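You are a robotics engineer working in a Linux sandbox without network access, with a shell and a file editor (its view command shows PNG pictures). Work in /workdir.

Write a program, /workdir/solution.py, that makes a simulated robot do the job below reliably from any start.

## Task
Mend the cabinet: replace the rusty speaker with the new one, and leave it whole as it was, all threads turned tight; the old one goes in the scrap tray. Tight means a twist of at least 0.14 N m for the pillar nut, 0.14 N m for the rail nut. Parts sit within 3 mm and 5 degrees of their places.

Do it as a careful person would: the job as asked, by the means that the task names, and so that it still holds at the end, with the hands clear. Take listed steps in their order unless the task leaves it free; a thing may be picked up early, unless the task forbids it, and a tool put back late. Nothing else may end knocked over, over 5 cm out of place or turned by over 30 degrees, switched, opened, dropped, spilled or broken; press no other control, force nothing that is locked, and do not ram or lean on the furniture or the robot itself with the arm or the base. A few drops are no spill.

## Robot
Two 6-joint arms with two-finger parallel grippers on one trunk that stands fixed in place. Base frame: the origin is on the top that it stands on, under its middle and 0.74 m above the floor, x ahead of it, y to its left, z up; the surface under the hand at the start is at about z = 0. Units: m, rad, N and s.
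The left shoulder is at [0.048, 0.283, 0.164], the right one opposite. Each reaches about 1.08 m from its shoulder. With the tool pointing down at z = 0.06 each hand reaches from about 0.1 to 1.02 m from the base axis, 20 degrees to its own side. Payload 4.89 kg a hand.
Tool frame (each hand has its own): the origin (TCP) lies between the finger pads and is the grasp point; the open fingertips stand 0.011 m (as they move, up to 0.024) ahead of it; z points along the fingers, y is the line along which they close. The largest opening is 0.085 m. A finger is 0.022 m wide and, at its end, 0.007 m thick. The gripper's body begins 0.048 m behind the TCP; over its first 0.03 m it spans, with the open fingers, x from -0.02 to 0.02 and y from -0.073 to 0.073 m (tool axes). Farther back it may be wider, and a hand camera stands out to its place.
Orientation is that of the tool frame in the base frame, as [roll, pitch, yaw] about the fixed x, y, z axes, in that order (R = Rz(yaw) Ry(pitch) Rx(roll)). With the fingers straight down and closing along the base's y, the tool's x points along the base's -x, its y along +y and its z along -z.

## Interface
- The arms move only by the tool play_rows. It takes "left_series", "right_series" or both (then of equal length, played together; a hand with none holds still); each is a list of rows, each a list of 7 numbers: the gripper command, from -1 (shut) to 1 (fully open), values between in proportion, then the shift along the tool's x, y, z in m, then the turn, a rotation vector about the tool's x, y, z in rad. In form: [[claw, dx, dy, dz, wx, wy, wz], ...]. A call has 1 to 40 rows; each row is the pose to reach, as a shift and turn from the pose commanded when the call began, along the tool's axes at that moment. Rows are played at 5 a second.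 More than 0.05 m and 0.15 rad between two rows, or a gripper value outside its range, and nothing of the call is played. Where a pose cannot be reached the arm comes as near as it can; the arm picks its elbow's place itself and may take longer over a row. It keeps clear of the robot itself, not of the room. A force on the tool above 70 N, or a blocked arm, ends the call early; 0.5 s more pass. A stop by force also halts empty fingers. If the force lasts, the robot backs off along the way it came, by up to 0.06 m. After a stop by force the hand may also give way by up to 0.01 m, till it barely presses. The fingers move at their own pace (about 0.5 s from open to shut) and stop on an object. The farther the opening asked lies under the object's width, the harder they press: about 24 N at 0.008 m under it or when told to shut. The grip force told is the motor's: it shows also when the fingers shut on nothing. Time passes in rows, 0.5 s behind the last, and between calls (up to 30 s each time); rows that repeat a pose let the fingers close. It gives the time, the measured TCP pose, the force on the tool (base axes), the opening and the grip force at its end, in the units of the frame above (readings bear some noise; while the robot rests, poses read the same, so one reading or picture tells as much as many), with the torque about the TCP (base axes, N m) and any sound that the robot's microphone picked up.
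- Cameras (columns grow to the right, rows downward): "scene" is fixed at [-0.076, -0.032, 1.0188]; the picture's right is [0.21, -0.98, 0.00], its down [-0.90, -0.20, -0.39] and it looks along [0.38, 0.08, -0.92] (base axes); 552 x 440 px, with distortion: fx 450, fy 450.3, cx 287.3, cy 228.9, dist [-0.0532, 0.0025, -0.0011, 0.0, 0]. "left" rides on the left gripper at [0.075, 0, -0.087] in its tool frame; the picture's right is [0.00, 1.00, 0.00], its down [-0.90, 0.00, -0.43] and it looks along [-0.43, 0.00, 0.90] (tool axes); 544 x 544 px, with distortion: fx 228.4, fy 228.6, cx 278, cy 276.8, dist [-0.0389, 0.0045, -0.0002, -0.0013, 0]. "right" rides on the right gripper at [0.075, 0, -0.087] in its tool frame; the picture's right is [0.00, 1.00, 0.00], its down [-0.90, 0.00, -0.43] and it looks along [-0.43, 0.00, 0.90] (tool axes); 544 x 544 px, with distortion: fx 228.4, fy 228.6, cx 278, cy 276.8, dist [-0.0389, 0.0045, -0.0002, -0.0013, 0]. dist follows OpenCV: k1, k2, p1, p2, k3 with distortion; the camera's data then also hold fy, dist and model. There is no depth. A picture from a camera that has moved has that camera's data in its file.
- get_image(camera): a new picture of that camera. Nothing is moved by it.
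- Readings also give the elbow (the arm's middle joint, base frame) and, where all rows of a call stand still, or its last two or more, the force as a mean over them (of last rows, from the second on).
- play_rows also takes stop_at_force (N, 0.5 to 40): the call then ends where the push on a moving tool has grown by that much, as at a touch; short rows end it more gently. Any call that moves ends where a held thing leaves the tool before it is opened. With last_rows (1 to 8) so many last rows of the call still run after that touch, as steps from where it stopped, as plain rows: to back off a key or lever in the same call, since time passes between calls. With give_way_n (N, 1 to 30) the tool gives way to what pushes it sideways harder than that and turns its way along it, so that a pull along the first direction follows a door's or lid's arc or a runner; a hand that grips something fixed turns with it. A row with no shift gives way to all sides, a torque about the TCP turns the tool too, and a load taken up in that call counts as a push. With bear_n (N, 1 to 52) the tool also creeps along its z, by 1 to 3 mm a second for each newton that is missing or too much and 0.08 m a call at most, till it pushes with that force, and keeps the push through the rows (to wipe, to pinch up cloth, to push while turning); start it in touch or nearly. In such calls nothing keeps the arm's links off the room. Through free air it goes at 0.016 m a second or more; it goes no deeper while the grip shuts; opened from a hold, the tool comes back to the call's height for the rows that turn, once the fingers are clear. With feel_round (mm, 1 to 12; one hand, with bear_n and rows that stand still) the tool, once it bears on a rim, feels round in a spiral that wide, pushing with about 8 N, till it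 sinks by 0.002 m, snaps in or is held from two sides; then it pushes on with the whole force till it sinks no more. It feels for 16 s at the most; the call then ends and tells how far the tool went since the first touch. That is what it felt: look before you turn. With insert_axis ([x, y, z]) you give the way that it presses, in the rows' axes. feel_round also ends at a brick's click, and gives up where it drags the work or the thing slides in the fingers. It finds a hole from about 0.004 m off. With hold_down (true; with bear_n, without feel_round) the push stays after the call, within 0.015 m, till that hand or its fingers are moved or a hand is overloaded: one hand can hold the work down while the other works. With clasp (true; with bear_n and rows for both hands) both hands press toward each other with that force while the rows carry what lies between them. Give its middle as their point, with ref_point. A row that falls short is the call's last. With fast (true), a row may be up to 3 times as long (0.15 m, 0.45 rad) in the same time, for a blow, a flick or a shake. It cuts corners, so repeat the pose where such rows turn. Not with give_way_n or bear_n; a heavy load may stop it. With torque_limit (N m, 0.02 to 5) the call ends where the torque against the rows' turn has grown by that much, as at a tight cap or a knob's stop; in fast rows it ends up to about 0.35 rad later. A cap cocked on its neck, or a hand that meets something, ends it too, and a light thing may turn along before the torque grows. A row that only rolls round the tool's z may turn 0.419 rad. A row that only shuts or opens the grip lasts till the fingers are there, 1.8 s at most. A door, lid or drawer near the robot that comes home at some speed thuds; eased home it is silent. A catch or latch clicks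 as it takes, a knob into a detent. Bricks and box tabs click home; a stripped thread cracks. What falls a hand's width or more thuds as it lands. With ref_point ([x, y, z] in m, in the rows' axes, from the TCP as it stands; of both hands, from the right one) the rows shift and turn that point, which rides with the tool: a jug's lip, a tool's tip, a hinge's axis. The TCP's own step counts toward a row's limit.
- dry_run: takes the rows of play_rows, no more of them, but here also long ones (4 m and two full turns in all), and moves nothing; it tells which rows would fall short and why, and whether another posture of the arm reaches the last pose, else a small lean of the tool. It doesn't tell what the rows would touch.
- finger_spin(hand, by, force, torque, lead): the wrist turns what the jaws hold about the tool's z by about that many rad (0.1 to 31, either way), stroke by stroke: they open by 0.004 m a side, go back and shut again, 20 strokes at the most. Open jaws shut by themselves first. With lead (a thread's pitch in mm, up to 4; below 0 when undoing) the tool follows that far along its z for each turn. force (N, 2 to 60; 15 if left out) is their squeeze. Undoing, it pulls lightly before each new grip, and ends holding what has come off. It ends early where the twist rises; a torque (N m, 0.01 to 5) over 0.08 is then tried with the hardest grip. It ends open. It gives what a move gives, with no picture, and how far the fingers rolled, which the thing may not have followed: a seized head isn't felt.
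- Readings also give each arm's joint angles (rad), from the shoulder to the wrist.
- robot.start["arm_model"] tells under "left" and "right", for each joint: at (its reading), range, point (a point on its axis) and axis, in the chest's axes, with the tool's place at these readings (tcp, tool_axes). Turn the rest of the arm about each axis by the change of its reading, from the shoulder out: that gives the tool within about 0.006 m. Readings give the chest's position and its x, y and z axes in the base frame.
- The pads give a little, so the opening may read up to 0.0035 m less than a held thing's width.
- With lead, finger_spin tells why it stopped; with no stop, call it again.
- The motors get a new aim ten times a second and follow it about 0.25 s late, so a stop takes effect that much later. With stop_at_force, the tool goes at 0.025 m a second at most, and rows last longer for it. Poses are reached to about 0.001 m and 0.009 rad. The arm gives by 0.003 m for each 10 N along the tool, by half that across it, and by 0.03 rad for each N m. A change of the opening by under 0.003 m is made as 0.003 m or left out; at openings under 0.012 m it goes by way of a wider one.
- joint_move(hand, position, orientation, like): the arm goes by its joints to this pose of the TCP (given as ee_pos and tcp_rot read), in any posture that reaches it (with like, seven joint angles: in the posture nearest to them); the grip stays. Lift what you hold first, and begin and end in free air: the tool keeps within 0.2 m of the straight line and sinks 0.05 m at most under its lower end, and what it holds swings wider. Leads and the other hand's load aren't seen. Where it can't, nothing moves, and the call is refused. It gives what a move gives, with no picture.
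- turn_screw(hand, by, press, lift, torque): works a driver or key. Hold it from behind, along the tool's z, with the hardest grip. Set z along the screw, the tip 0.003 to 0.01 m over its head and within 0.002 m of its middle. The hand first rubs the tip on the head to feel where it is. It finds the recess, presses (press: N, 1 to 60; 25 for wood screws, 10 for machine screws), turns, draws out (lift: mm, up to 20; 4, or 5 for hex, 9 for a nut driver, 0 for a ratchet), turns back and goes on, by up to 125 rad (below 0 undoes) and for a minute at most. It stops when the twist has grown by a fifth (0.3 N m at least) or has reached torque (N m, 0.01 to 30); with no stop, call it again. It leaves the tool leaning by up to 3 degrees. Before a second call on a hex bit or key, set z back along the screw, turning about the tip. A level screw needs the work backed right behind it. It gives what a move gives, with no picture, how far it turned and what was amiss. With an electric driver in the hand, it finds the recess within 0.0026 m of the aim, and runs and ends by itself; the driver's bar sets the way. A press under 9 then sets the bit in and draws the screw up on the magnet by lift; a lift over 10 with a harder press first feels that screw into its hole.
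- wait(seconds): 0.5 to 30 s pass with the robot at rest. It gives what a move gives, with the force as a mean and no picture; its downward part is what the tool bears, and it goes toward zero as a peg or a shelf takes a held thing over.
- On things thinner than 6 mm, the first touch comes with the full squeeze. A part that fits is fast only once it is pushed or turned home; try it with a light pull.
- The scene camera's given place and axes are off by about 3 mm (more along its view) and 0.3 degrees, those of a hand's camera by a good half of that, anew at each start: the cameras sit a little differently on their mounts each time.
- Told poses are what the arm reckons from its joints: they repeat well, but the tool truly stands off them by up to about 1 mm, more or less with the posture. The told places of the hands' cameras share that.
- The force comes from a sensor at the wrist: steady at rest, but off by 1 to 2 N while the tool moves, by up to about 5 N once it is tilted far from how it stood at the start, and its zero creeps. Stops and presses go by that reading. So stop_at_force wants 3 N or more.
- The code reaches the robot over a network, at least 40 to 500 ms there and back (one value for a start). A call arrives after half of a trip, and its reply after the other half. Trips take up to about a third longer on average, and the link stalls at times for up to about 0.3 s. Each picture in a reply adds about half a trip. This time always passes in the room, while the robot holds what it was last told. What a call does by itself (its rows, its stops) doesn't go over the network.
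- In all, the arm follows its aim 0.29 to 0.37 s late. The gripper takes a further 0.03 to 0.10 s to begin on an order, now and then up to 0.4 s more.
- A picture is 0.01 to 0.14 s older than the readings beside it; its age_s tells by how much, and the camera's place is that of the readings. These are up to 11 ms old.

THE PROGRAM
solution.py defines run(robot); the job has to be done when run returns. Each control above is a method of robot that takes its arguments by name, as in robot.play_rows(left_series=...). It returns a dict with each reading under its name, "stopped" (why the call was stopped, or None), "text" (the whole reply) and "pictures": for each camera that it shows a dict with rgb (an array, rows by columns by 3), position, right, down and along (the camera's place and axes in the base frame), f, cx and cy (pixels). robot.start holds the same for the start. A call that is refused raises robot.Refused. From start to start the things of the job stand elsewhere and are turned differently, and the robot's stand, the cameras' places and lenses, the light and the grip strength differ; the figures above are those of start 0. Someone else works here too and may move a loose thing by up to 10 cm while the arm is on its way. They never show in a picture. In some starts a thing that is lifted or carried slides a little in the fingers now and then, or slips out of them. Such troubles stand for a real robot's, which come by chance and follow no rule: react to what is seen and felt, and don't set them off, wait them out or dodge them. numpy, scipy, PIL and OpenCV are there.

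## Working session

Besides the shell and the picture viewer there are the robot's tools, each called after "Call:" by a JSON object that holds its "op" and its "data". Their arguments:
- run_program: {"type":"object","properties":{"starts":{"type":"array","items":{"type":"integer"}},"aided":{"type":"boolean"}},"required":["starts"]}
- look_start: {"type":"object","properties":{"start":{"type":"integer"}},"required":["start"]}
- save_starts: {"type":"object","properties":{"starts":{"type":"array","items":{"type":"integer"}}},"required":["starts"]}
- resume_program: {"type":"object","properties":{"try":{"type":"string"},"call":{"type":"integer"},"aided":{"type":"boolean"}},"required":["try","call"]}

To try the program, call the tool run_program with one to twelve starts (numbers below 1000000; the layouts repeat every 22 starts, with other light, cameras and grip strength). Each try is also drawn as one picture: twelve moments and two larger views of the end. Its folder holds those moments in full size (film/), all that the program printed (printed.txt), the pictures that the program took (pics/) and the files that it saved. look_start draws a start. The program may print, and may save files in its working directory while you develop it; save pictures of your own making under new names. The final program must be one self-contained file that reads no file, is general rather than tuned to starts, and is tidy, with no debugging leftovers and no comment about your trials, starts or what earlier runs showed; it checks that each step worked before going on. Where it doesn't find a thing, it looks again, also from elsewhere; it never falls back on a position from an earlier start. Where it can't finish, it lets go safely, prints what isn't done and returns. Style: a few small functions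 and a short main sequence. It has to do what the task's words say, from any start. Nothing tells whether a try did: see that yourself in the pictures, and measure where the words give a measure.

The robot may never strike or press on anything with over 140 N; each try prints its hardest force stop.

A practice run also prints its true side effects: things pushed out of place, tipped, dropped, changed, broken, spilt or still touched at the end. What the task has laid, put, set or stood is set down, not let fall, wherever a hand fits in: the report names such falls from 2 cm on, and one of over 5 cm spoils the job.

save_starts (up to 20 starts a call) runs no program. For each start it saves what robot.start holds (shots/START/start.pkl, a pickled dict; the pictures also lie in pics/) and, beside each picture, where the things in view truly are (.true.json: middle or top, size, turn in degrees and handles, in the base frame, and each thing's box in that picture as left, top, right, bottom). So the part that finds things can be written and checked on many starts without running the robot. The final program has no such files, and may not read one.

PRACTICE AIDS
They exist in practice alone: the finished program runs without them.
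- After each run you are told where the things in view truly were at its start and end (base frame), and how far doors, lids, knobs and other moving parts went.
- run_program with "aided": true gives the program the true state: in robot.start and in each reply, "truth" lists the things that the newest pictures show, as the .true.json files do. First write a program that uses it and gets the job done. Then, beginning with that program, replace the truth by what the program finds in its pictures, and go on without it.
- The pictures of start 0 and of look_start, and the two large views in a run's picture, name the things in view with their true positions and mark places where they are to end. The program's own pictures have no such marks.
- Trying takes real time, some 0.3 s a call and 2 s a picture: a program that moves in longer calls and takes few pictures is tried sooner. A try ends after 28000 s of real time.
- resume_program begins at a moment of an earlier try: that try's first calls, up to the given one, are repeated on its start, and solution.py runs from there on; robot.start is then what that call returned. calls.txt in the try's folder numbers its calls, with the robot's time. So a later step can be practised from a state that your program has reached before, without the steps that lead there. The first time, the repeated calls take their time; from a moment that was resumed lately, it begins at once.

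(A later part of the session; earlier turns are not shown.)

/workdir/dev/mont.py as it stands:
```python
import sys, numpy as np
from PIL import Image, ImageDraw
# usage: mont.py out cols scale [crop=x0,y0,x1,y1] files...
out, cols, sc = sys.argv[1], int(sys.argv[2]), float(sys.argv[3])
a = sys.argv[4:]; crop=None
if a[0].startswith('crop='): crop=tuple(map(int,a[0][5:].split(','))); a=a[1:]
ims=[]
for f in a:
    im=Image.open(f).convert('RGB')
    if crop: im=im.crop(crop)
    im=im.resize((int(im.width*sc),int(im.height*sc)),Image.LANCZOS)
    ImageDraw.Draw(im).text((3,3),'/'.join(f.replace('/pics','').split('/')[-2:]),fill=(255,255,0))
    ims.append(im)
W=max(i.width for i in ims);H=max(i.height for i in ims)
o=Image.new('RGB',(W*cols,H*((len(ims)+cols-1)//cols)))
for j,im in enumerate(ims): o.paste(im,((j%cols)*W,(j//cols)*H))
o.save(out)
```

```bash
cd /workdir; n=$(grep -n "PRINT the rail slipped" runs/016_start40/log.txt | cut -d: -f1); sed -n "$((n-30)),$((n+25))p" runs/016_start40/log.txt | cut -c1-260
```

```text
63 take_out.roll.play t194 [195.8,117.3,157.4] q-1.60 F [-0.5,-0.4,0.3] T [0.06,-0.07,-0.02] w22.7 g44   
64 rise.go.play t195 [195.8,117.2,199.9] q-1.60 F [-0.1,0.0,-0.2] T [0.0,-0.02,-0.01] w22.7 g43   
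65 travel.go.play t198 [307.6,-304.5,200.2] q-1.80 F [0.3,-0.3,0.2] T [0.04,0.04,0.0] w22.7 g43   
66 set_down.look.picture LOOK rail nut [308,-304,182] y-64 t0
    = bore [307.48, -304.03, 190.45]
    = in_hand (0.0 0.0 -26.0 | 0.00 0.00 0.00)
67 set_down.go.play t200 [307.8,-305.3,38.2] q-1.80 F [-0.4,-0.2,0.1] T [0.04,-0.05,0.0] w22.7 g43   
68 touch.go.play t202 [307.9,-305.0,26.8] q-1.80 F [0.2,0.1,1.0] T [-0.03,-0.01,0.0] w22.7 g42 {'stop_at_force': 4} STOP6: the force on the tool changed by as much  
69 let_go.grip.play t204 [307.9,-305.0,26.8] q-1.80 F [0.1,0.3,0.4] T [-0.02,0.05,-0.01] w32.4 g0   
70 rise.go.play t205 [307.9,-305.4,119.8] q-1.80 F [0.0,0.0,0.0] T [0.02,0.0,-0.01] w32.4 g0   
71 set_down.look.picture LOOK rail nut [308,-305,9] y-64 t0
    = bore [307.62, -305.04, 17.0]
    = refine (307.6 -305.0 0.0 | 0.00 0.00 -103.13)
    = stands_at True
72 rise.go.play t206 [308.3,-305.0,200.4] q-1.80 F [-0.1,-0.1,0.2] T [0.02,-0.01,-0.03] w32.4 g0   
73 travel.go.play t208 [340.2,-329.2,320.0] q-1.80 F [-0.1,0.2,-0.1] T [-0.03,-0.03,-0.02] w32.4 g0   
74 free_spot.look.picture LOOK 
    = bare True
75 travel.go.play t211 [190.2,-11.5,199.6] q-1.61 F [0.2,-0.2,-0.1] T [0.05,0.01,0.0] w32.4 g0   
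76 find_cabinet.look.picture LOOK 
    = fit (190.0 -12.3 0.0 | -0.00 -0.00 -92.20) 0.84
77 travel.go.play t212 [190.0,-30.9,200.4] q-1.61 F [0.2,0.2,-0.1] T [-0.03,0.03,-0.01] w70.6 g0   
78 travel.go.play t213 [190.2,-31.3,142.2] q-1.61 F [0.0,-0.2,0.6] T [0.03,0.01,0.01] w70.6 g0   
79 take_out.look.picture LOOK 
    = settle (190.2 -12.1 83.4 | -0.34 -0.02 -92.16)
    = agree [0.88, 0.87, 0.86, 0.84, 0.81]
80 take_out.go.play t217 [189.8,-31.2,106.4] q-1.61 F [-0.3,-0.2,0.5] T [0.02,-0.04,0.01] w70.6 g0 {'stop_at_force': 8}  
81 hold.grip.play t219 [189.7,-31.3,106.7] q-1.61 F [-0.1,-0.2,0.9] T [0.12,-0.06,0.0] w51.8 g42   
82 lift.go.play t221 [189.8,-31.6,131.7] q-1.61 F [0.0,-0.1,-1.0] T [0.01,0.02,-0.01] w51.8 g42 {'stop_at_force': 15}  
83 rise.go.play t222 [190.0,-31.6,200.0] q-1.61 F [0.1,0.1,-0.1] T [-0.03,0.02,-0.03] w8.3 g4  STOP2: the held thing left the tool; the command 
PRINT the rail slipped out of the fingers
84 let_go.grip.play t224 [189.9,-31.8,200.0] q-1.61 F [0.0,0.1,-0.1] T [0.0,-0.02,-0.02] w70.6 g0   
85 travel.go.play t225 [189.7,-12.0,200.2] q-1.61 F [0.1,-0.4,-0.1] T [0.07,0.0,-0.02] w70.6 g0   
86 find_cabinet.look.picture LOOK back rai [203,-14,105] y-92 t40
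    = fit (189.9 -12.4 0.0 | -0.00 -0.00 -92.20) 0.77
87 travel.go.play t226 [190.1,-31.4,200.2] q-1.61 F [0.1,0.5,0.4] T [-0.08,0.02,-0.01] w70.6 g0   
88 travel.go.play t228 [189.3,-31.8,142.2] q-1.61 F [0.4,-0.3,0.5] T [0.04,0.07,0.0] w70.6 g0   
89 take_out.look.picture LOOK 
    = settle None
    = agree [0.56, 0.53, 0.3, 0.27, 0.26]
PRINT the rail isn't in its place
90 let_go.grip.play t230 [189.4,-31.8,142.3] q-1.61 F [0.1,-0.2,0.3] T [0.03,0.07,0.01] w70.6 g0   
91 rise.go.play t231 [189.6,-31.3,199.8] q-1.61 F [0.1,0.0,-0.2] T [0.0,0.01,-0.02] w70.6 g0   
92 travel.go.play t233 [190.7,-31.7,239.7] q-0.80 F [-0.2,0.2,-0.3] T [-0.02,-0.02,-0.01] w70.6 g0   
93 search.look.picture LOOK 
    = fit (296.1 -30.7 0.0 | -0.00 0.00 -99.64) 0.24
    = refine None
    = fit (164.1 -137.8 0.0 | 0.00 0.00 -2.23) 0.44
    = refine None
    = fit (299.8 72.2 0.0 | -0.00 0.00 -89.63) 0.44
    = refine None
    = fit (68.6 46.6 0.0 | -0.00 -0.00 -92.18) 0.53
    = refine (68.6 46.6 0.0 | -0.00 -0.00 -92.18)
    = find (68.6 46.6 0.0 | -0.00 -0.00 -92.18)
94 travel.go.play t238 [67.6,26.4,199.5] q-1.61 F [0.1,0.1,0.2] T [0.0,0.03,0.01] w70.6 g0   
95 travel.go.play t239 [68.4,26.5,113.0] q-1.61 F [-0.1,-0.1,-0.1] T [0.02,-0.02,0.0] w70.6 g0   
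```

```bash
cd /workdir; for s in 30 46 72; do echo == $s; grep -B3 -A4 "slipped out" runs/016_start$s/log.txt | cut -c1-230; done; ls runs/016_start40 runs/016_start40/pics | head -40
```

```text
== 30
216 take_out.go.play t566 [179.2,-65.2,73.0] q-1.53 F [0.1,0.1,0.0] T [-0.02,-0.02,0.01] w75.2 g0 {'stop_at_force': 8}  
217 hold.grip.play t568 [178.8,-65.5,73.2] q-1.53 F [-0.3,-0.2,1.6] T [-0.06,-0.39,0.08] w56.0 g34   
218 lift.go.play t570 [178.4,-65.0,97.8] q-1.53 F [0.8,0.0,-0.2] T [-0.01,0.08,0.0] w5.5 g4 {'stop_at_force': 15} STOP5: the held thing left the tool; the command 
PRINT the rusty speaker slipped out of the fingers
219 let_go.grip.play t572 [178.5,-64.9,97.4] q-1.53 F [0.8,0.1,-0.3] T [-0.03,0.09,0.0] w75.2 g0   
220 rise.go.play t573 [178.4,-65.2,200.1] q-1.53 F [0.5,0.3,-0.9] T [-0.04,0.03,0.0] w75.2 g0   
221 travel.go.play t574 [178.4,-65.1,200.0] q-1.53 F [0.6,-0.1,-0.7] T [0.01,0.05,-0.01] w75.2 g0   
222 find_cabinet.look.picture LOOK 
--
248 lift.go.play t611 [60.8,161.2,81.9] q-1.38 F [0.6,0.5,-4.6] T [-0.05,0.04,-0.01] w56.0 g34 {'stop_at_force': 15}  
249 move.put_in.play t612 [60.8,161.2,81.8] q-1.38 F [0.4,0.4,-4.7] T [-0.04,0.02,-0.01] w56.0 g33   
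250 rise.go.play t614 [60.2,161.4,199.5] q-1.38 F [0.8,0.1,-0.7] T [-0.04,0.06,0.0] w0.0 g27  STOP3: the held thing left the tool; the command 
PRINT the new speaker slipped out of the fingers
251 let_go.grip.play t615 [60.1,161.2,199.6] q-1.38 F [0.6,0.2,-0.5] T [-0.06,0.04,-0.01] w75.2 g0   
252 travel.go.play t616 [60.1,161.1,239.8] q-1.38 F [0.4,0.4,-0.7] T [-0.06,0.03,-0.01] w75.2 g0   
253 search.look.picture LOOK new spea [52,162,26] y-74 t0
    = fit (51.0 162.4 -0.0 | -0.00 -0.00 -74.27) 0.97
== 46
216 take_out.go.play t617 [184.3,-34.4,72.4] q-1.53 F [1.6,-0.2,0.3] T [0.03,0.25,0.0] w74.8 g0 {'stop_at_force': 8}  
217 hold.grip.play t619 [184.1,-34.4,72.4] q-1.53 F [0.8,-0.6,1.3] T [0.08,0.46,0.03] w56.0 g30   
218 lift.go.play t621 [184.2,-34.6,97.5] q-1.53 F [1.6,0.5,-0.5] T [-0.07,0.23,-0.02] w26.4 g4 {'stop_at_force': 15} STOP5: the held thing left the tool; the command 
PRINT the rusty speaker slipped out of the fingers
219 let_go.grip.play t623 [184.2,-34.6,97.5] q-1.53 F [1.8,0.3,0.1] T [-0.05,0.31,-0.02] w75.7 g0   
220 rise.go.play t624 [183.5,-34.9,199.8] q-1.53 F [1.3,0.4,0.1] T [-0.06,0.21,-0.01] w75.7 g0   
221 travel.go.play t625 [183.6,-34.8,199.7] q-1.53 F [1.1,0.1,0.3] T [-0.03,0.18,-0.02] w75.7 g0   
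222 find_cabinet.look.picture LOOK 
--
227 hold.grip.play t634 [184.2,-34.8,72.8] q-1.53 F [1.1,-0.3,1.2] T [-0.1,0.81,0.17] w56.0 g30   
228 lift.go.play t636 [183.9,-34.9,97.7] q-1.53 F [0.7,0.0,-4.5] T [-0.01,0.12,-0.01] w56.0 g30 {'stop_at_force': 15}  
229 rise.go.play t638 [184.0,-34.7,200.2] q-1.53 F [1.3,0.5,-0.1] T [-0.07,0.21,0.01] w0.0 g23  STOP3: the held thing left the tool; the command ['heard: thud']
PRINT the rusty speaker slipped out of the fingers
230 let_go.grip.play t639 [184.1,-34.7,200.1] q-1.53 F [1.5,0.5,0.3] T [-0.06,0.21,0.0] w75.1 g0   
231 travel.go.play t640 [184.1,-34.7,200.1] q-1.53 F [1.5,0.4,0.3] T [-0.05,0.23,0.0] w75.1 g0   
232 find_cabinet.look.picture LOOK rusty sp [184,-30,57] y-87 t0
    = fit (184.2 -34.8 -0.0 | -0.00 0.00 -87.89) 0.77
== 72
82 lift.go.play t212 [213.7,-20.5,132.4] q-1.54 F [0.0,-0.2,-0.8] T [0.0,0.01,-0.02] w51.9 g25 {'stop_at_force': 15}  
83 rise.go.play t213 [213.8,-21.1,200.4] q-1.54 F [0.5,0.5,-1.1] T [-0.1,0.09,-0.02] w51.9 g24   
84 travel.go.play t216 [491.5,-491.5,200.0] q-0.80 F [0.2,0.3,0.2] T [-0.06,0.07,0.0] w0.0 g13  STOP12: the held thing left the tool; the comman ['heard: thud']
PRINT the rail slipped out of the fingers
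85 let_go.grip.play t218 [491.4,-491.2,199.9] q-0.80 F [0.4,0.3,0.5] T [-0.05,0.1,0.0] w69.9 g0   
86 travel.go.play t218 [491.3,-491.3,240.5] q-0.80 F [0.3,-0.1,0.2] T [0.02,0.07,-0.03] w69.9 g0   
87 search.look.picture LOOK back rai [481,-491,6] y-45 t0
    = fit (481.2 -490.9 -0.0 | 0.00 -0.00 -44.85) 1.0
--
229 hold.grip.play t604 [213.3,-0.6,72.8] q-1.53 F [-0.6,-0.3,1.7] T [-0.07,-0.11,-0.01] w56.0 g25   
230 lift.go.play t606 [213.4,-0.6,97.9] q-1.53 F [0.3,-0.1,-3.6] T [0.03,0.06,-0.01] w56.0 g25 {'stop_at_force': 15}  
231 rise.go.play t607 [214.0,-0.3,197.7] q-1.53 F [-0.6,-0.5,0.0] T [0.07,-0.06,-0.03] w0.0 g20  STOP3: the held thing left the tool; the command 
PRINT the rusty speaker slipped out of the fingers
232 let_go.grip.play t609 [214.2,-0.3,197.4] q-1.53 F [0.0,-0.4,0.3] T [0.04,0.07,-0.02] w74.8 g0   
233 travel.go.play t610 [212.6,-1.3,199.4] q-1.53 F [0.1,0.1,0.2] T [-0.02,0.04,-0.04] w74.8 g0   
234 find_cabinet.look.picture LOOK rusty sp [212,-1,42] y-88 t0
    = fit (212.2 -1.7 0.0 | -0.00 -0.00 -88.02) 0.77
runs/016_start40:
calls.txt
film
film.png
log.txt
pics
printed.txt
solution.py

runs/016_start40/pics:
000_left.json
000_left.png
000_right.json
000_right.png
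000_scene.json
000_scene.png
007_right.json
007_right.png
008_right.json
008_right.png
012_right.json
012_right.png
015_right.json
015_right.png
017_right.json
017_right.png
020_right.json
020_right.png
022_right.json
022_right.png
026_right.json
026_right.png
050_right.json
050_right.png
056_right.json
056_right.png
060_right.json
060_right.png
062_right.json
062_right.png
```

```bash
cd /workdir; sed -n 480,495p dev/sol.py; grep -B25 -A25 "doesn't come free" runs/016_start70/log.txt | cut -c1-230
```

```text
    def lift(self):
        """Draws the held part up gently, off whatever it stood on."""
        start = self.aim
        if self.go(pose(z=0.025) @ start, step=0.005, stop_at_force=6 if self.part.kind in NUTS else 15):
            self.go(start)
            raise Astray(f"the {self.part.name} doesn't come free")

    def carrying(self, T):
        """The hand's pose that puts the held part at T."""
        return T @ inv(self.part.held)


# ---------------------------------------------------------------- threads

def on_thread(hand, slack):
    """Whether the thread holds the gripped nut against a light pull. slack is the reading with no load."""
266 hold.grip.play t658 [313.9,-348.7,65.9] q-1.80 F [0.4,-0.3,1.2] T [0.04,0.1,-0.01] w23.6 g44   
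267 move.pick_up.picture LOOK 
    = bore [313.99, -348.47, 62.0]
    = refine (314.0 -348.5 0.0 | 0.00 0.00 -103.13)
268 lift.go.play t660 [313.6,-348.5,91.5] q-1.80 F [0.2,-0.4,-0.2] T [0.05,0.03,-0.03] w23.6 g44 {'stop_at_force': 6}  
269 move.put_in.play t661 [313.7,-348.6,91.5] q-1.80 F [0.2,-0.4,-0.3] T [0.04,0.0,-0.04] w23.6 g44   
270 rise.go.play t663 [314.1,-348.6,199.5] q-1.80 F [-0.3,-0.8,-0.2] T [0.11,-0.06,-0.02] w23.6 g44   
271 travel.go.play t665 [213.2,-27.5,200.6] q-1.60 F [0.7,-1.6,0.2] T [0.22,0.08,-0.01] w23.6 g44   
272 find_cabinet.look.picture LOOK pillar n [213,-27,166] y-25 t1
    = bore [213.57, -27.44, 196.77]
    = in_hand (-0.2 -0.5 -66.2 | -0.16 0.11 0.04)
    = fit (213.8 -27.2 -0.0 | 0.00 0.00 -91.50) 0.9
273 line_up.go.play t667 [255.0,-70.7,104.5] q-1.60 F [-0.1,-1.0,0.8] T [0.14,0.0,0.0] w23.6 g44   
274 line_up.look.picture LOOK pillar n [255,-71,70] y-25 t0
    = bore [254.92, -70.3, 100.46]
    = in_hand (-0.2 -0.5 -66.1 | -0.16 0.11 0.04)
275 touch.go.play t669 [254.9,-70.3,95.4] q-1.59 F [-0.3,-0.1,-0.2] T [0.04,0.08,0.0] w23.6 g44 {'stop_at_force': 4} STOP5: the force on the tool changed by as much  
276 put_in.put_over_studs.play t687 [252.4,-74.5,89.4] q-1.57 F [-0.2,0.5,4.5] T [-0.09,0.17,0.0] w23.6 g44 {'bear_n': 6, 'feel_round': 3}  ['tool went since the first touch: [-0.0024, -0.0041, -0.0002]']
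277 put_over_studs.look.picture LOOK practice [225,-31,54] y-92 t0; new spea [212,-30,42] y-92 t0; pillar n [252,-74,55] y-25 t0
    = bore [252.2, -74.2, 85.38]
    = in_hand (-0.2 -0.5 -65.7 | -0.16 0.11 0.04)
278 move.put_in.play t689 [252.3,-74.5,89.2] q-3.15 F [3.5,6.7,7.9] T [-0.02,-0.07,0.0] w23.6 g44   
279 put_in.on_thread.play t690 [252.3,-74.5,89.2] q-3.15 F [4.8,8.3,2.1] T [0.15,-0.1,-0.02] w23.6 g44   
280 lift.go.play t691 [251.3,-75.7,89.3] q-3.14 F [-0.8,-1.0,1.5] T [-0.01,0.02,-0.02] w23.6 g44 {'stop_at_force': 6} STOP2: the force on the tool changed by as much  
281 lift.go.play t692 [251.4,-75.6,89.3] q-3.15 F [-3.1,-0.7,-4.4] T [0.21,0.02,0.0] w23.6 g44   
PRINT the pillar nut doesn't come free
282 let_go.grip.play t694 [251.4,-75.6,89.2] q-3.15 F [-0.2,-0.4,0.4] T [-0.01,0.05,-0.03] w32.4 g0   
283 rise.go.play t696 [251.9,-74.8,199.8] q-3.15 F [0.1,-0.6,0.5] T [0.07,0.01,-0.02] w32.4 g0   
284 travel.go.play t699 [213.0,-26.8,199.7] q-1.60 F [0.2,-0.5,0.6] T [0.06,0.02,-0.01] w32.4 g0   
285 find_cabinet.look.picture LOOK practice [224,-32,54] y-93 t0; new spea [212,-31,42] y-92 t0; pillar n [251,-76,55] y-115 t0
    = fit (211.7 -31.5 -0.0 | 0.00 0.00 -92.77) 0.89
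286 travel.go.play t700 [251.2,-76.0,200.3] q-1.62 F [0.1,-0.3,0.2] T [0.03,0.02,-0.02] w32.4 g0   
287 travel.go.play t701 [251.1,-76.0,124.6] q-1.62 F [-0.3,-0.6,0.7] T [0.08,-0.04,0.0] w32.4 g0   
288 take_out.look.picture LOOK 
    = bore [251.37, -75.58, 85.79]
    = refine (251.4 -75.6 23.8 | 0.00 0.00 -92.66)
289 take_out.go.play t704 [251.2,-75.7,90.3] q-1.62 F [0.0,-0.2,0.3] T [0.01,0.01,-0.01] w32.4 g0 {'stop_at_force': 8}  
290 take_out.unscrew.play t705 [251.2,-75.7,90.4] q-1.62 F [0.0,-0.2,0.4] T [0.01,-0.02,-0.01] w32.4 g0   
291 take_out.unscrew.play t713 [251.4,-75.6,92.5] q0.42 F [0.3,0.2,0.2] T [-0.04,0.06,-0.02] w23.6 g44   
292 unscrew.on_thread.play t714 [251.6,-75.8,95.2] q0.42 F [0.5,-0.3,-0.4] T [0.03,0.08,-0.03] w23.6 g44   
293 hold.grip.play t715 [251.5,-75.8,95.1] q0.42 F [0.7,-0.1,-0.3] T [0.01,0.1,-0.04] w23.6 g43   
294 lift.go.play t717 [251.1,-75.9,119.7] q0.42 F [-0.1,-0.4,-0.4] T [0.05,-0.02,-0.03] w23.6 g44 {'stop_at_force': 6}  
295 take_out.roll.play t719 [251.1,-76.0,120.0] q-1.61 F [0.3,-0.1,-1.1] T [0.01,0.06,-0.02] w23.6 g44   
296 move.put_in.play t720 [251.1,-76.0,119.6] q-1.61 F [0.5,0.1,-0.3] T [-0.06,0.08,-0.01] w23.6 g44   
297 rise.go.play t721 [251.4,-75.4,199.9] q-1.61 F [0.9,-0.7,0.3] T [0.11,0.12,-0.03] w23.6 g44   
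298 travel.go.play t722 [211.7,-30.6,200.5] q-1.62 F [0.6,-0.5,0.4] T [0.06,0.09,-0.03] w23.6 g44   
299 find_cabinet.look.picture LOOK pillar n [212,-31,165] y102 t0
    = bore [211.76, -31.34, 196.58]
    = in_hand (0.0 0.0 -66.6 | 0.00 0.00 0.00)
    = fit (211.6 -31.4 -0.0 | 0.00 0.00 -92.78) 0.9
300 line_up.go.play t724 [251.2,-75.9,104.8] q-1.62 F [-0.1,0.4,-0.7] T [-0.08,-0.02,-0.02] w23.6 g44   
```

```bash
cd /workdir; ls runs/016_start40/pics | grep right.png | tr '\n' ' '; python3 dev/mont.py /tmp/m.png 3 1 runs/016_start40/pics/076_right.png runs/016_start40/pics/086_right.png runs/016_start40/pics/089_right.png; sed -n 95,160p <(grep -v '^    =' runs/016_start40/log.txt) | cut -c1-200
```

```text
000_right.png 007_right.png 008_right.png 012_right.png 015_right.png 017_right.png 020_right.png 022_right.png 026_right.png 050_right.png 056_right.png 060_right.png 062_right.png 065_right.png 089_right.png 095_right.png 098_right.png 101_right.png 104_right.png 112_right.png 115_right.png 119_right.png 123_right.png 126_right.png 129_right.png 133_right.png 136_right.png 139_right.png 142_right.png 144_right.png 146_right.png 150_right.png 153_right.png 156_right.png 159_right.png 163_right.png 166_right.png 169_right.png 172_right.png 176_right.png 93 search.look.picture LOOK 
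94 travel.go.play t238 [67.6,26.4,199.5] q-1.61 F [0.1,0.1,0.2] T [0.0,0.03,0.01] w70.6 g0   
95 travel.go.play t239 [68.4,26.5,113.0] q-1.61 F [-0.1,-0.1,-0.1] T [0.02,-0.02,0.0] w70.6 g0   
96 pick_up.look.picture LOOK 
97 rise.go.play t241 [67.3,26.5,199.6] q-1.61 F [-0.2,0.0,-0.3] T [0.0,-0.04,-0.03] w70.6 g0   
98 travel.go.play t242 [68.3,46.7,240.0] q-1.61 F [0.3,-0.5,-0.3] T [0.07,0.05,-0.01] w70.6 g0   
99 search.look.picture LOOK 
100 travel.go.play t246 [114.9,9.6,199.7] q-1.64 F [0.0,-0.2,0.5] T [0.03,-0.03,0.02] w70.6 g0   
101 travel.go.play t247 [115.0,9.9,110.3] q-1.64 F [0.5,0.1,0.5] T [-0.02,0.06,0.01] w70.6 g0   
102 pick_up.look.picture LOOK 
103 rise.go.play t250 [114.3,8.9,200.2] q-1.64 F [0.3,0.3,-0.5] T [-0.05,0.06,-0.02] w70.6 g0   
104 travel.go.play t251 [115.7,29.1,240.2] q-1.65 F [-0.1,-0.2,0.1] T [0.03,0.01,-0.01] w70.6 g0   
105 search.look.picture LOOK 
106 travel.go.play t255 [319.4,-60.6,200.1] q-1.61 F [-0.2,0.2,0.4] T [-0.04,-0.02,0.0] w70.6 g0   
107 travel.go.play t256 [319.1,-60.5,110.7] q-1.61 F [0.2,0.0,0.2] T [0.0,0.02,0.0] w70.6 g0   
108 pick_up.look.picture LOOK 
109 rise.go.play t259 [319.8,-60.1,199.5] q-1.61 F [0.1,-0.3,-0.2] T [0.04,0.0,-0.01] w70.6 g0   
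110 travel.go.play t260 [319.7,-40.0,239.6] q-1.61 F [0.3,-0.1,0.0] T [0.05,0.03,-0.01] w70.6 g0   
111 search.look.picture LOOK 
112 travel.go.play t265 [451.6,-419.0,340.5] q-3.14 F [0.0,-0.2,0.3] T [0.04,0.01,0.0] w70.6 g0   
113 search.look.picture LOOK 
114 travel.go.play t270 [251.8,-149.4,321.7] q-4.20 F [0.2,0.0,0.0] T [0.01,0.02,0.01] w70.6 g0   
115 search.look.picture LOOK 
116 travel.go.play t274 [281.0,-29.9,319.8] q-3.14 F [0.2,-0.4,0.1] T [0.07,0.03,-0.01] w70.6 g0   
117 search.look.picture LOOK 
118 travel.go.play t279 [86.1,0.0,199.8] q-1.61 F [0.2,-0.7,0.1] T [0.11,0.02,-0.01] w70.6 g0   
119 travel.go.play t281 [86.1,-0.4,110.2] q-1.61 F [0.1,-0.2,0.3] T [0.03,0.0,0.0] w70.6 g0   
120 pick_up.look.picture LOOK 
121 rise.go.play t283 [86.2,0.3,199.0] q-1.61 F [0.5,-0.4,-0.5] T [0.06,0.07,0.0] w70.6 g0   
122 travel.go.play t284 [86.6,19.7,239.1] q-1.61 F [0.1,0.1,-0.1] T [-0.02,0.0,-0.01] w70.6 g0   
123 search.look.picture LOOK 
124 travel.go.play t287 [110.4,-49.3,199.5] q-1.62 F [-0.5,0.3,-0.1] T [-0.05,-0.06,0.0] w70.6 g0   
125 travel.go.play t288 [110.2,-48.7,110.1] q-1.62 F [0.4,-0.3,-0.3] T [0.05,0.05,0.0] w70.6 g0   
126 pick_up.look.picture LOOK 
127 rise.go.play t291 [110.0,-48.7,199.6] q-1.62 F [0.1,0.2,-0.1] T [-0.03,0.01,-0.01] w70.6 g0   
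128 travel.go.play t292 [112.3,-29.5,239.5] q-1.62 F [0.2,-0.3,-0.3] T [0.03,0.04,-0.01] w70.6 g0   
129 search.look.picture LOOK 
130 travel.go.play t295 [103.9,-35.0,200.4] q-1.61 F [-0.1,-0.1,-0.1] T [0.03,-0.02,0.01] w70.6 g0   
131 travel.go.play t296 [103.7,-34.6,110.9] q-1.61 F [0.5,-0.1,0.3] T [0.03,0.06,-0.01] w70.6 g0   
132 pick_up.look.picture LOOK 
133 rise.go.play t298 [104.0,-34.7,199.9] q-1.61 F [-0.2,-0.3,-0.2] T [0.04,-0.05,-0.03] w70.6 g0   
134 travel.go.play t300 [104.7,-15.4,239.7] q-1.61 F [-0.1,0.0,-0.6] T [0.0,-0.02,-0.02] w70.6 g0   
135 search.look.picture LOOK 
136 travel.go.play t302 [105.9,-39.1,200.8] q-1.61 F [0.4,-0.1,0.9] T [0.02,0.05,0.0] w70.6 g0   
137 travel.go.play t304 [105.8,-39.6,110.5] q-1.61 F [0.0,-0.3,0.2] T [0.06,-0.02,0.0] w70.6 g0   
138 pick_up.look.picture LOOK 
139 rise.go.play t306 [106.0,-39.5,199.5] q-1.61 F [0.4,0.0,-0.2] T [0.0,0.05,-0.01] w70.6 g0   
140 travel.go.play t308 [106.3,-18.1,239.8] q-1.62 F [0.3,0.2,-0.3] T [-0.02,0.05,-0.01] w70.6 g0   
141 search.look.picture LOOK 
142 travel.go.play t311 [106.1,-38.4,199.4] q-1.61 F [-0.2,-0.2,0.5] T [0.02,-0.03,0.0] w70.6 g0   
143 travel.go.play t312 [105.4,-38.3,109.3] q-1.61 F [0.1,0.1,0.2] T [-0.01,0.01,0.0] w70.6 g0   
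144 pick_up.look.picture LOOK 
PRINT Stopped: the rail isn't found. Not done: remove rail, remove pillar nut, remove pillar nut, remove pillar nut, remove pillar nut, discard rusty speaker, install new speaker, install pillar nut, 
145 rise.go.play t315 [105.6,-38.0,300.4] q-1.61 F [0.1,-0.1,-0.2] T [0.0,0.0,0.0] w70.6 g0   Traceback (most recent call last):
  File "/workdir/dev/mont.py", line 9, in <module>
    im=Image.open(f).convert('RGB')
       ~~~~~~~~~~^^^
    fp = builtins.open(filename, "rb")
FileNotFoundError: [Errno 2] No such file or directory: 'runs/016_start40/pics/076_right.png'
```

View /tmp/m.png

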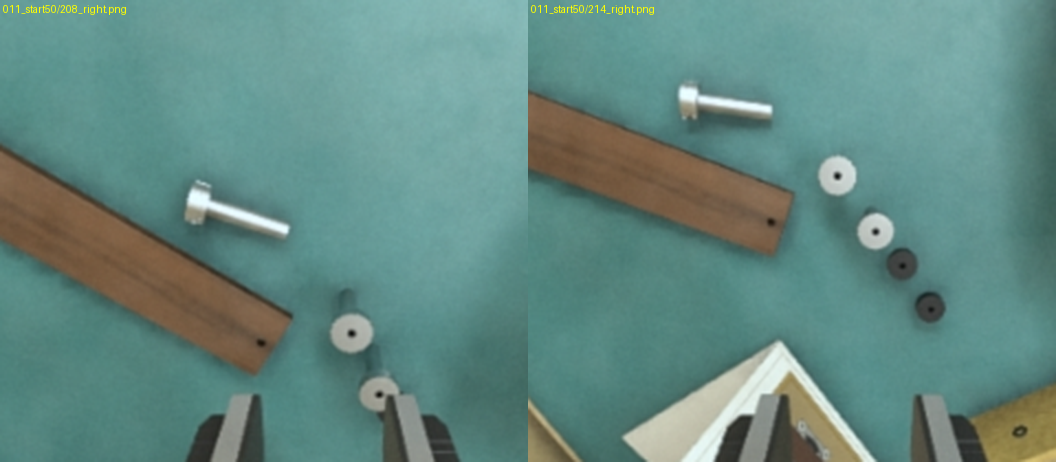

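```bash
cd /workdir; ls runs/016_start40/pics | grep right.png | wc -l;  python3 dev/mont.py /tmp/m.png 3 1 runs/016_start40/pics/089_right.png runs/016_start40/pics/095_right.png runs/016_start40/pics/098_right.png runs/016_start40/pics/101_right.png runs/016_start40/pics/104_right.png runs/016_start40/pics/065_right.png; head -c 600 runs/016_start40/calls.txt; sed -n 74,95p runs/016_start40/calls.txt | cut -c1-150
```

```text
40
1 2.5 s play_rows
2 4.6 s play_rows
3 6.5 s play_rows
4 7.7 s play_rows
5 10.0 s play_rows
6 10.2 s get_image
7 14.6 s get_image
8 17.8 s play_rows
9 19.5 s play_rows
10 19.7 s get_image
11 22.3 s play_rows
12 22.5 s get_image
13 24.3 s play_rows
14 24.5 s get_image
15 28.3 s play_rows
16 28.5 s get_image
17 31.1 s play_rows
18 31.3 s get_image
19 33.0 s play_rows
20 34.1 s play_rows
21 34.3 s get_image
22 36.7 s play_rows
23 38.2 s play_rows
24 45.9 s play_rows
25 54.5 s play_rows
26 63.2 s play_rows
27 71.8 s play_rows
28 80.7 s play_rows
29 89.2 s play_rows
30 97.9 s play_rows
31 99.3 s pla74 208.0 s get_image
75 210.6 s play_rows
76 210.8 s get_image
77 212.1 s play_rows
78 213.3 s play_rows
79 213.5 s get_image
80 216.8 s play_rows
81 219.0 s play_rows
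82 220.8 s play_rows
83 222.2 s play_rows
84 224.0 s play_rows
85 225.1 s play_rows
86 225.3 s get_image
87 226.5 s play_rows
88 227.8 s play_rows
89 228.0 s get_image
90 230.0 s play_rows
91 231.2 s play_rows
92 233.3 s play_rows
93 233.5 s get_image
94 237.6 s play_rows
95 238.9 s play_rows
```

View /tmp/m.png

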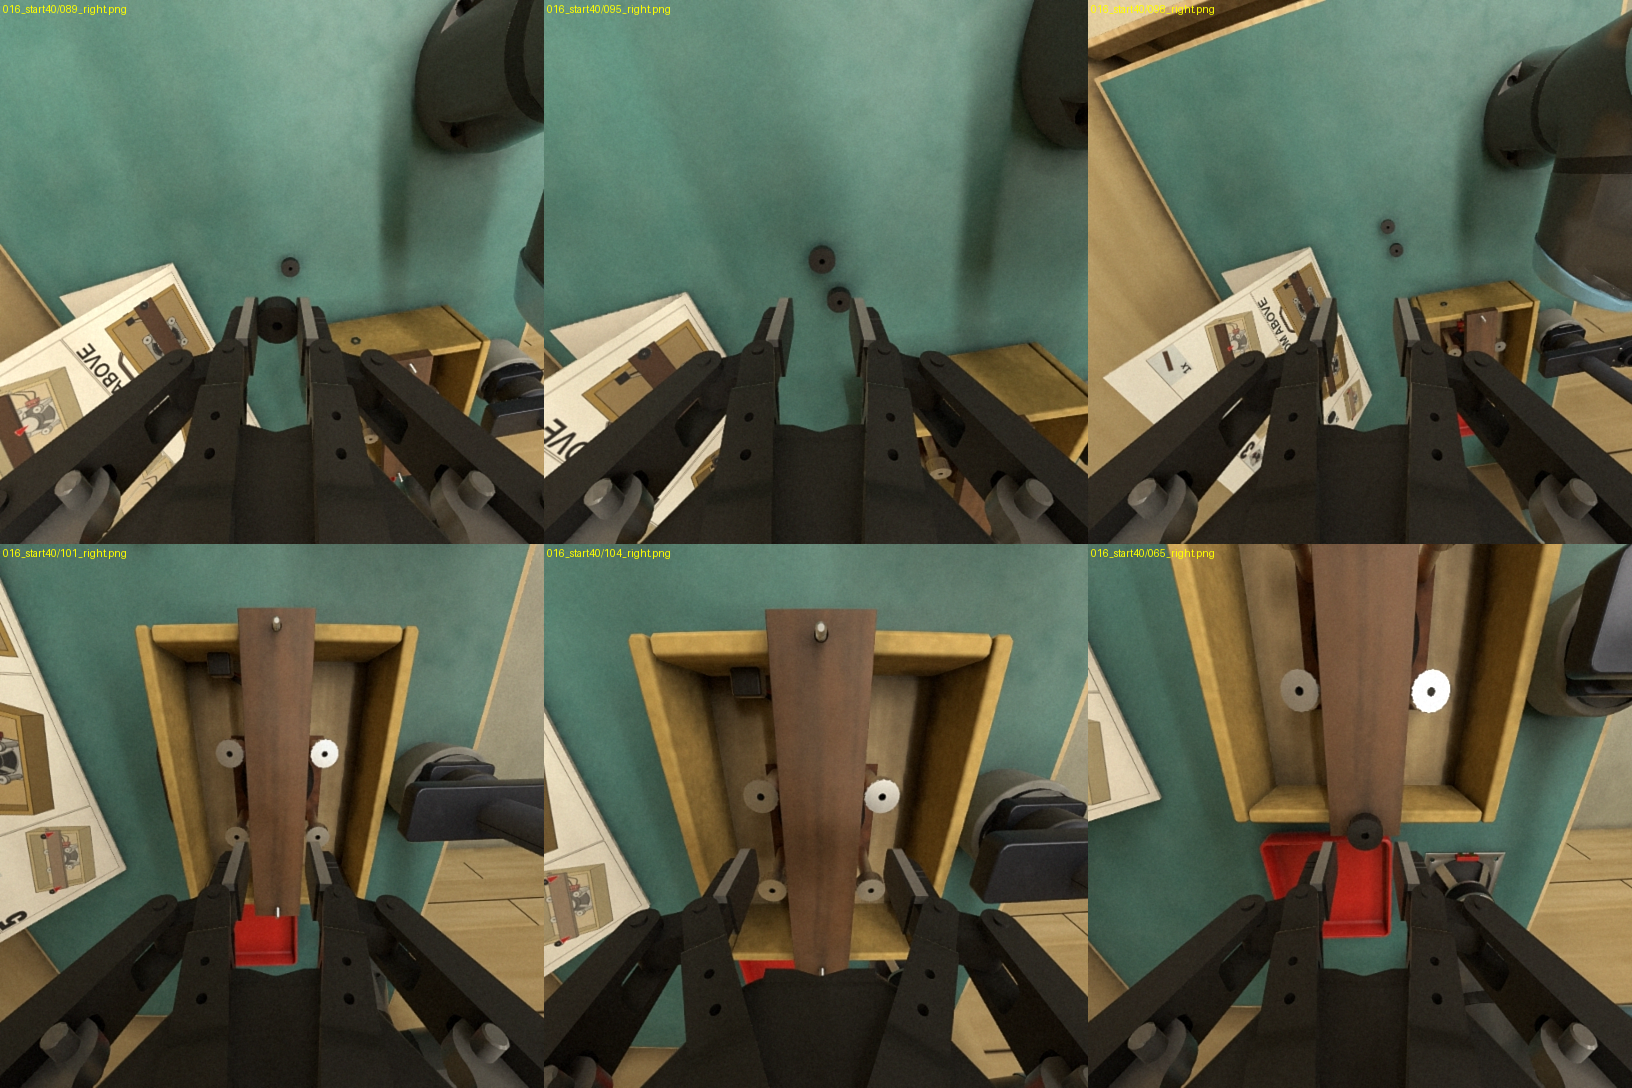

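```bash
cd /workdir; python3 dev/mont.py /tmp/m.png 3 1 runs/016_start40/pics/112_right.png runs/016_start40/pics/115_right.png runs/016_start40/pics/119_right.png; cat dev/t3.py; cat dev/mk.py; cat dev/exp.py
```

```text
import sys,json,re,glob
sys.path.insert(0,'/workdir/dev')
import numpy as np, cv2
from PIL import Image
from sol import *
def mount_of(run):
    for l in open(run+'/log.txt'):
        if '= calibrate' in l: return np.array(json.loads(re.search(r'\[[^\]]*\]',l).group(0)))/1e3
    return np.zeros(6)
def V(f,opening=0.032,mount=None,gains=None):
    c=json.load(open(f.replace('.png','.json')))
    c['rgb']=np.array(Image.open(f).convert('RGB'))
    return View(c, mount_of(f.split('/pics')[0]) if mount is None else mount, white_balance(np.array(Image.open(f.split('/pics')[0]+'/pics/000_right.png').convert('RGB')).astype(float)) if gains is None else gains, opening)
def looks(run):
    "pairs (picture file, log line, following lines, last width)"
    L=open(run+'/log.txt').read().split('\n'); out=[]; w=0.085
    files=[f for f in sorted(glob.glob(run+'/pics/*_right.png')) if '/000_' not in f]
    for i,l in enumerate(L):
        m=re.search(r' w(\d+\.\d) g',l)
        if m: w=float(m.group(1))/1e3
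        if ' LOOK' in l:
            j=i+1
            while j<len(L) and L[j].startswith('    ='): j+=1
            out.append((l,L[i+1:j],w))
    assert len(files)==len(out),(len(files),len(out))
    return [(f,)+o for f,o in zip(files,out)]
def mm(T):
    return 'None' if T is None else '(%.1f %.1f %.1f | %.2f %.2f %.2f)' % (*T[:3, 3] * 1e3, *np.degrees(Rotation.from_matrix(T[:3, :3]).as_euler('xyz')))
# usage: mk.py run expfile : builds solution.py that resumes with the survey's results of that run
import sys; sys.path.insert(0,'/workdir/dev')
from t3 import *
run,exp=sys.argv[1:3]
L=open(run+'/log.txt').read().split('\n')
i=[k for k,l in enumerate(L) if '= calibrate' in l][-1]
a=re.match(r'\s*= calibrate (\[[^\]]*\]) (.*)',L[i]); mount=np.array(json.loads(a.group(1)))/1e3; tops=np.array(json.loads(a.group(2)))/1e3
x,y,_,_,_,_,yaw=re.search(r'\((.*)\)',L[i+1]).group(1).split()
rgb=np.array(Image.open(run+'/pics/000_right.png').convert('RGB')).astype(float)
g=white_balance(rgb)
head=f'''
def resumed(robot):
    robot.start = dict(robot.start, pictures={{s: dict(rgb=np.random.rand(9, 9, 3) + 99) for s in ('left', 'right')}})
    for k, v in dict(left_ee_pos=[0, 0, 0]).items(): robot.start.setdefault(k, v)
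    job = Job(robot)
    job.hand.gains, job.hand.mount = np.float32({g.tolist()}), np.array({mount.tolist()})
    tops = np.array({tops.tolist()})
    along = tops[0] + tops[1] - tops[2] - tops[3]
    job.cabinet = pose(*tops.mean(0)[:2], 0, np.arctan2(along[1], along[0]))
    job.rim = pose({float(x)/1e3}, {float(y)/1e3}, 0, np.radians({yaw}))
    job.rim_to_cabinet = inv(job.rim) @ job.cabinet
    job.hand.asked = job.hand.width
    return job
def parked(job, parts):
    for nut, spot in zip(job.rail_nuts + job.pillar_nuts, NUT_SPOTS):
        if nut in parts: nut.at, nut.loose = spot, True
    if job.rail in parts: job.rail.at = RAIL_SPOTS[0]
'''
open('/workdir/solution.py','w').write(open('/workdir/dev/sol.py').read()+open('/workdir/dev/dbg.py').read()+head+open(exp).read())

def _run(robot):
    job = resumed(robot); hand = job.hand
    parked(job, job.rail_nuts + job.pillar_nuts + [job.rail])
    job.install(job.pillar_nuts[0])
    def show(tag):
        hand.let_go(part); hand.rise(0.24); hand.look()
        print(tag, [(t['name'], np.round(np.array(t['centre'])*1e3).tolist(), t['yaw'], t['tilt']) for t in robot.truth if 'nut' in t['name']])
    part = job.pillar_nuts[1]; job.pick_up(part); job.find_cabinet(); show('above magnet')
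    part = job.pillar_nuts[2]; job.pick_up(part); job.find_cabinet(); hand.go(hand.carrying(job.cabinet @ pose(0.003, 0, 0.03) @ part.home)); show('near stud')
    part = job.pillar_nuts[3]; job.pick_up(part); hand.travel(job.cabinet @ pose(0.1, 0.04, HIGH)); show('in the corner')
    part = job.rail_nuts[0]; job.pick_up(part); hand.travel(job.cabinet @ pose(-0.09, -0.03, HIGH)); show('rail nut inside')
    part = job.rail_nuts[1]; job.pick_up(part); hand.travel(pose(0.3, -0.22, HIGH, -1.8)); show('rail nut on mat')
    job.find_cabinet()
    hand.travel(job.cabinet @ pose(z=HIGH, yaw=-np.pi)); hand.look()
```

View /tmp/m.png

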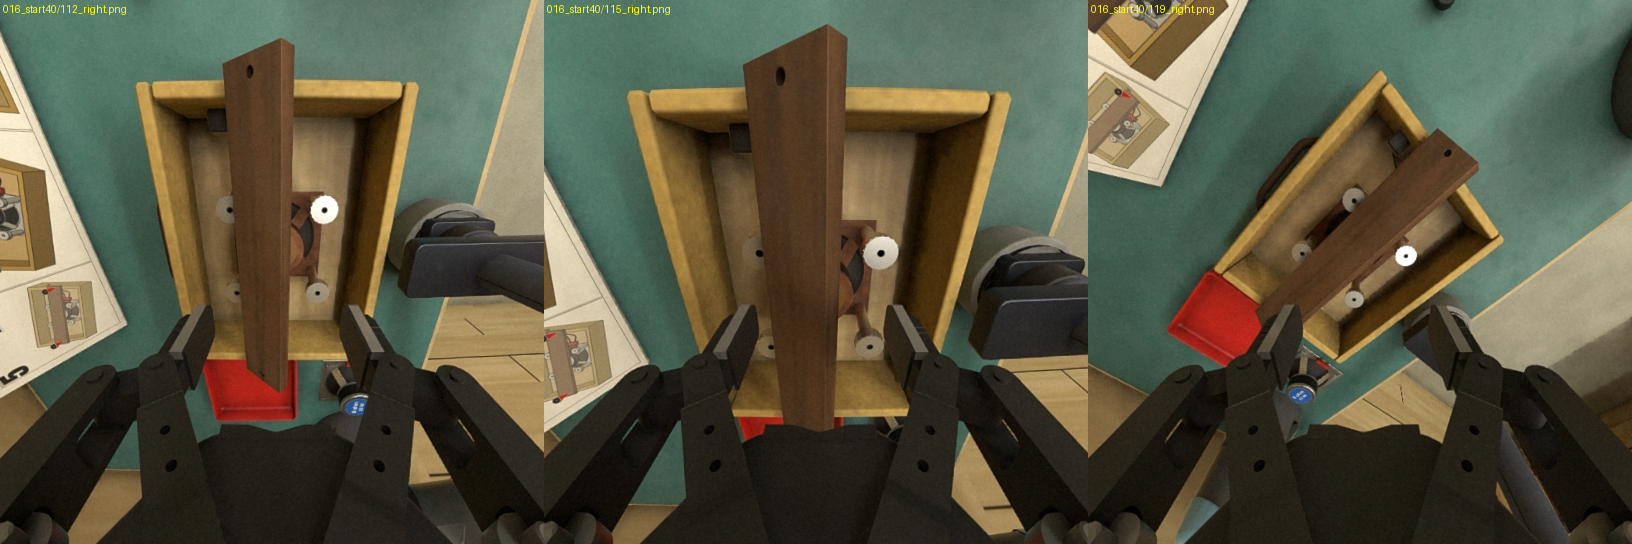

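```bash
cd /workdir; for d in runs/0*; do if [ -f $d/log.txt ]; then n=$(grep -c "left the tool" $d/log.txt); if [ $n -gt 0 ]; then echo "$d: $(grep 'left the tool' $d/log.txt | awk '{print $2,$3,$4}' | tr '\n' ';') $(grep -h 'slipped' $d/printed.txt | tr '\n' ';' | sed 's/ slipped out of the fingers//g')"; fi; fi; done; ls runs | sed 's/_start/ /' | awk '{a[$1]=a[$1]" "$2} END{for(k in a) print k, a[k]}' | sort
```

```text
runs/006_start0: 0.20 t 132.8; 
runs/009_start30: rise.go.play t358 [138.9,-109.0,200.3]; the pillar nut;
runs/010_start40: take_out.roll.play t299 [231.4,-54.9,124.7]; the pillar nut;
runs/011_start49: travel.go.play t132 [264.0,-146.6,204.0]; The hand could not be cleared: the rail nut.;
runs/011_start50: travel.go.play t458 [327.8,-439.8,199.7]; the pillar nut;
runs/016_start30: lift.go.play t570 [178.4,-65.0,97.8];rise.go.play t614 [60.2,161.4,199.5]; the rusty speaker;the new speaker;
runs/016_start40: rise.go.play t222 [190.0,-31.6,200.0]; the rail;
runs/016_start46: lift.go.play t621 [184.2,-34.6,97.5];rise.go.play t638 [184.0,-34.7,200.2]; the rusty speaker;the rusty speaker;
runs/016_start72: travel.go.play t216 [491.5,-491.5,200.0];rise.go.play t607 [214.0,-0.3,197.7]; the rail;the rusty speaker;
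003  0
004  0
005  10 11 13 14 18 2 20 21 3 5 7 9
006  0 1 2 3
007  1
008  26 28 30 34
009  26 28 30 34
010  30 40 41 42 43 44 45 46
011  47 48 49 50
012  48 49 50 51 52 53 54 55 56 57 58 59
013  51
014  51 58 60 61 62 63 64 65 66 67 68 69
015  66
016  30 40 46 50 70 71 72 73 74 75 76 77
```

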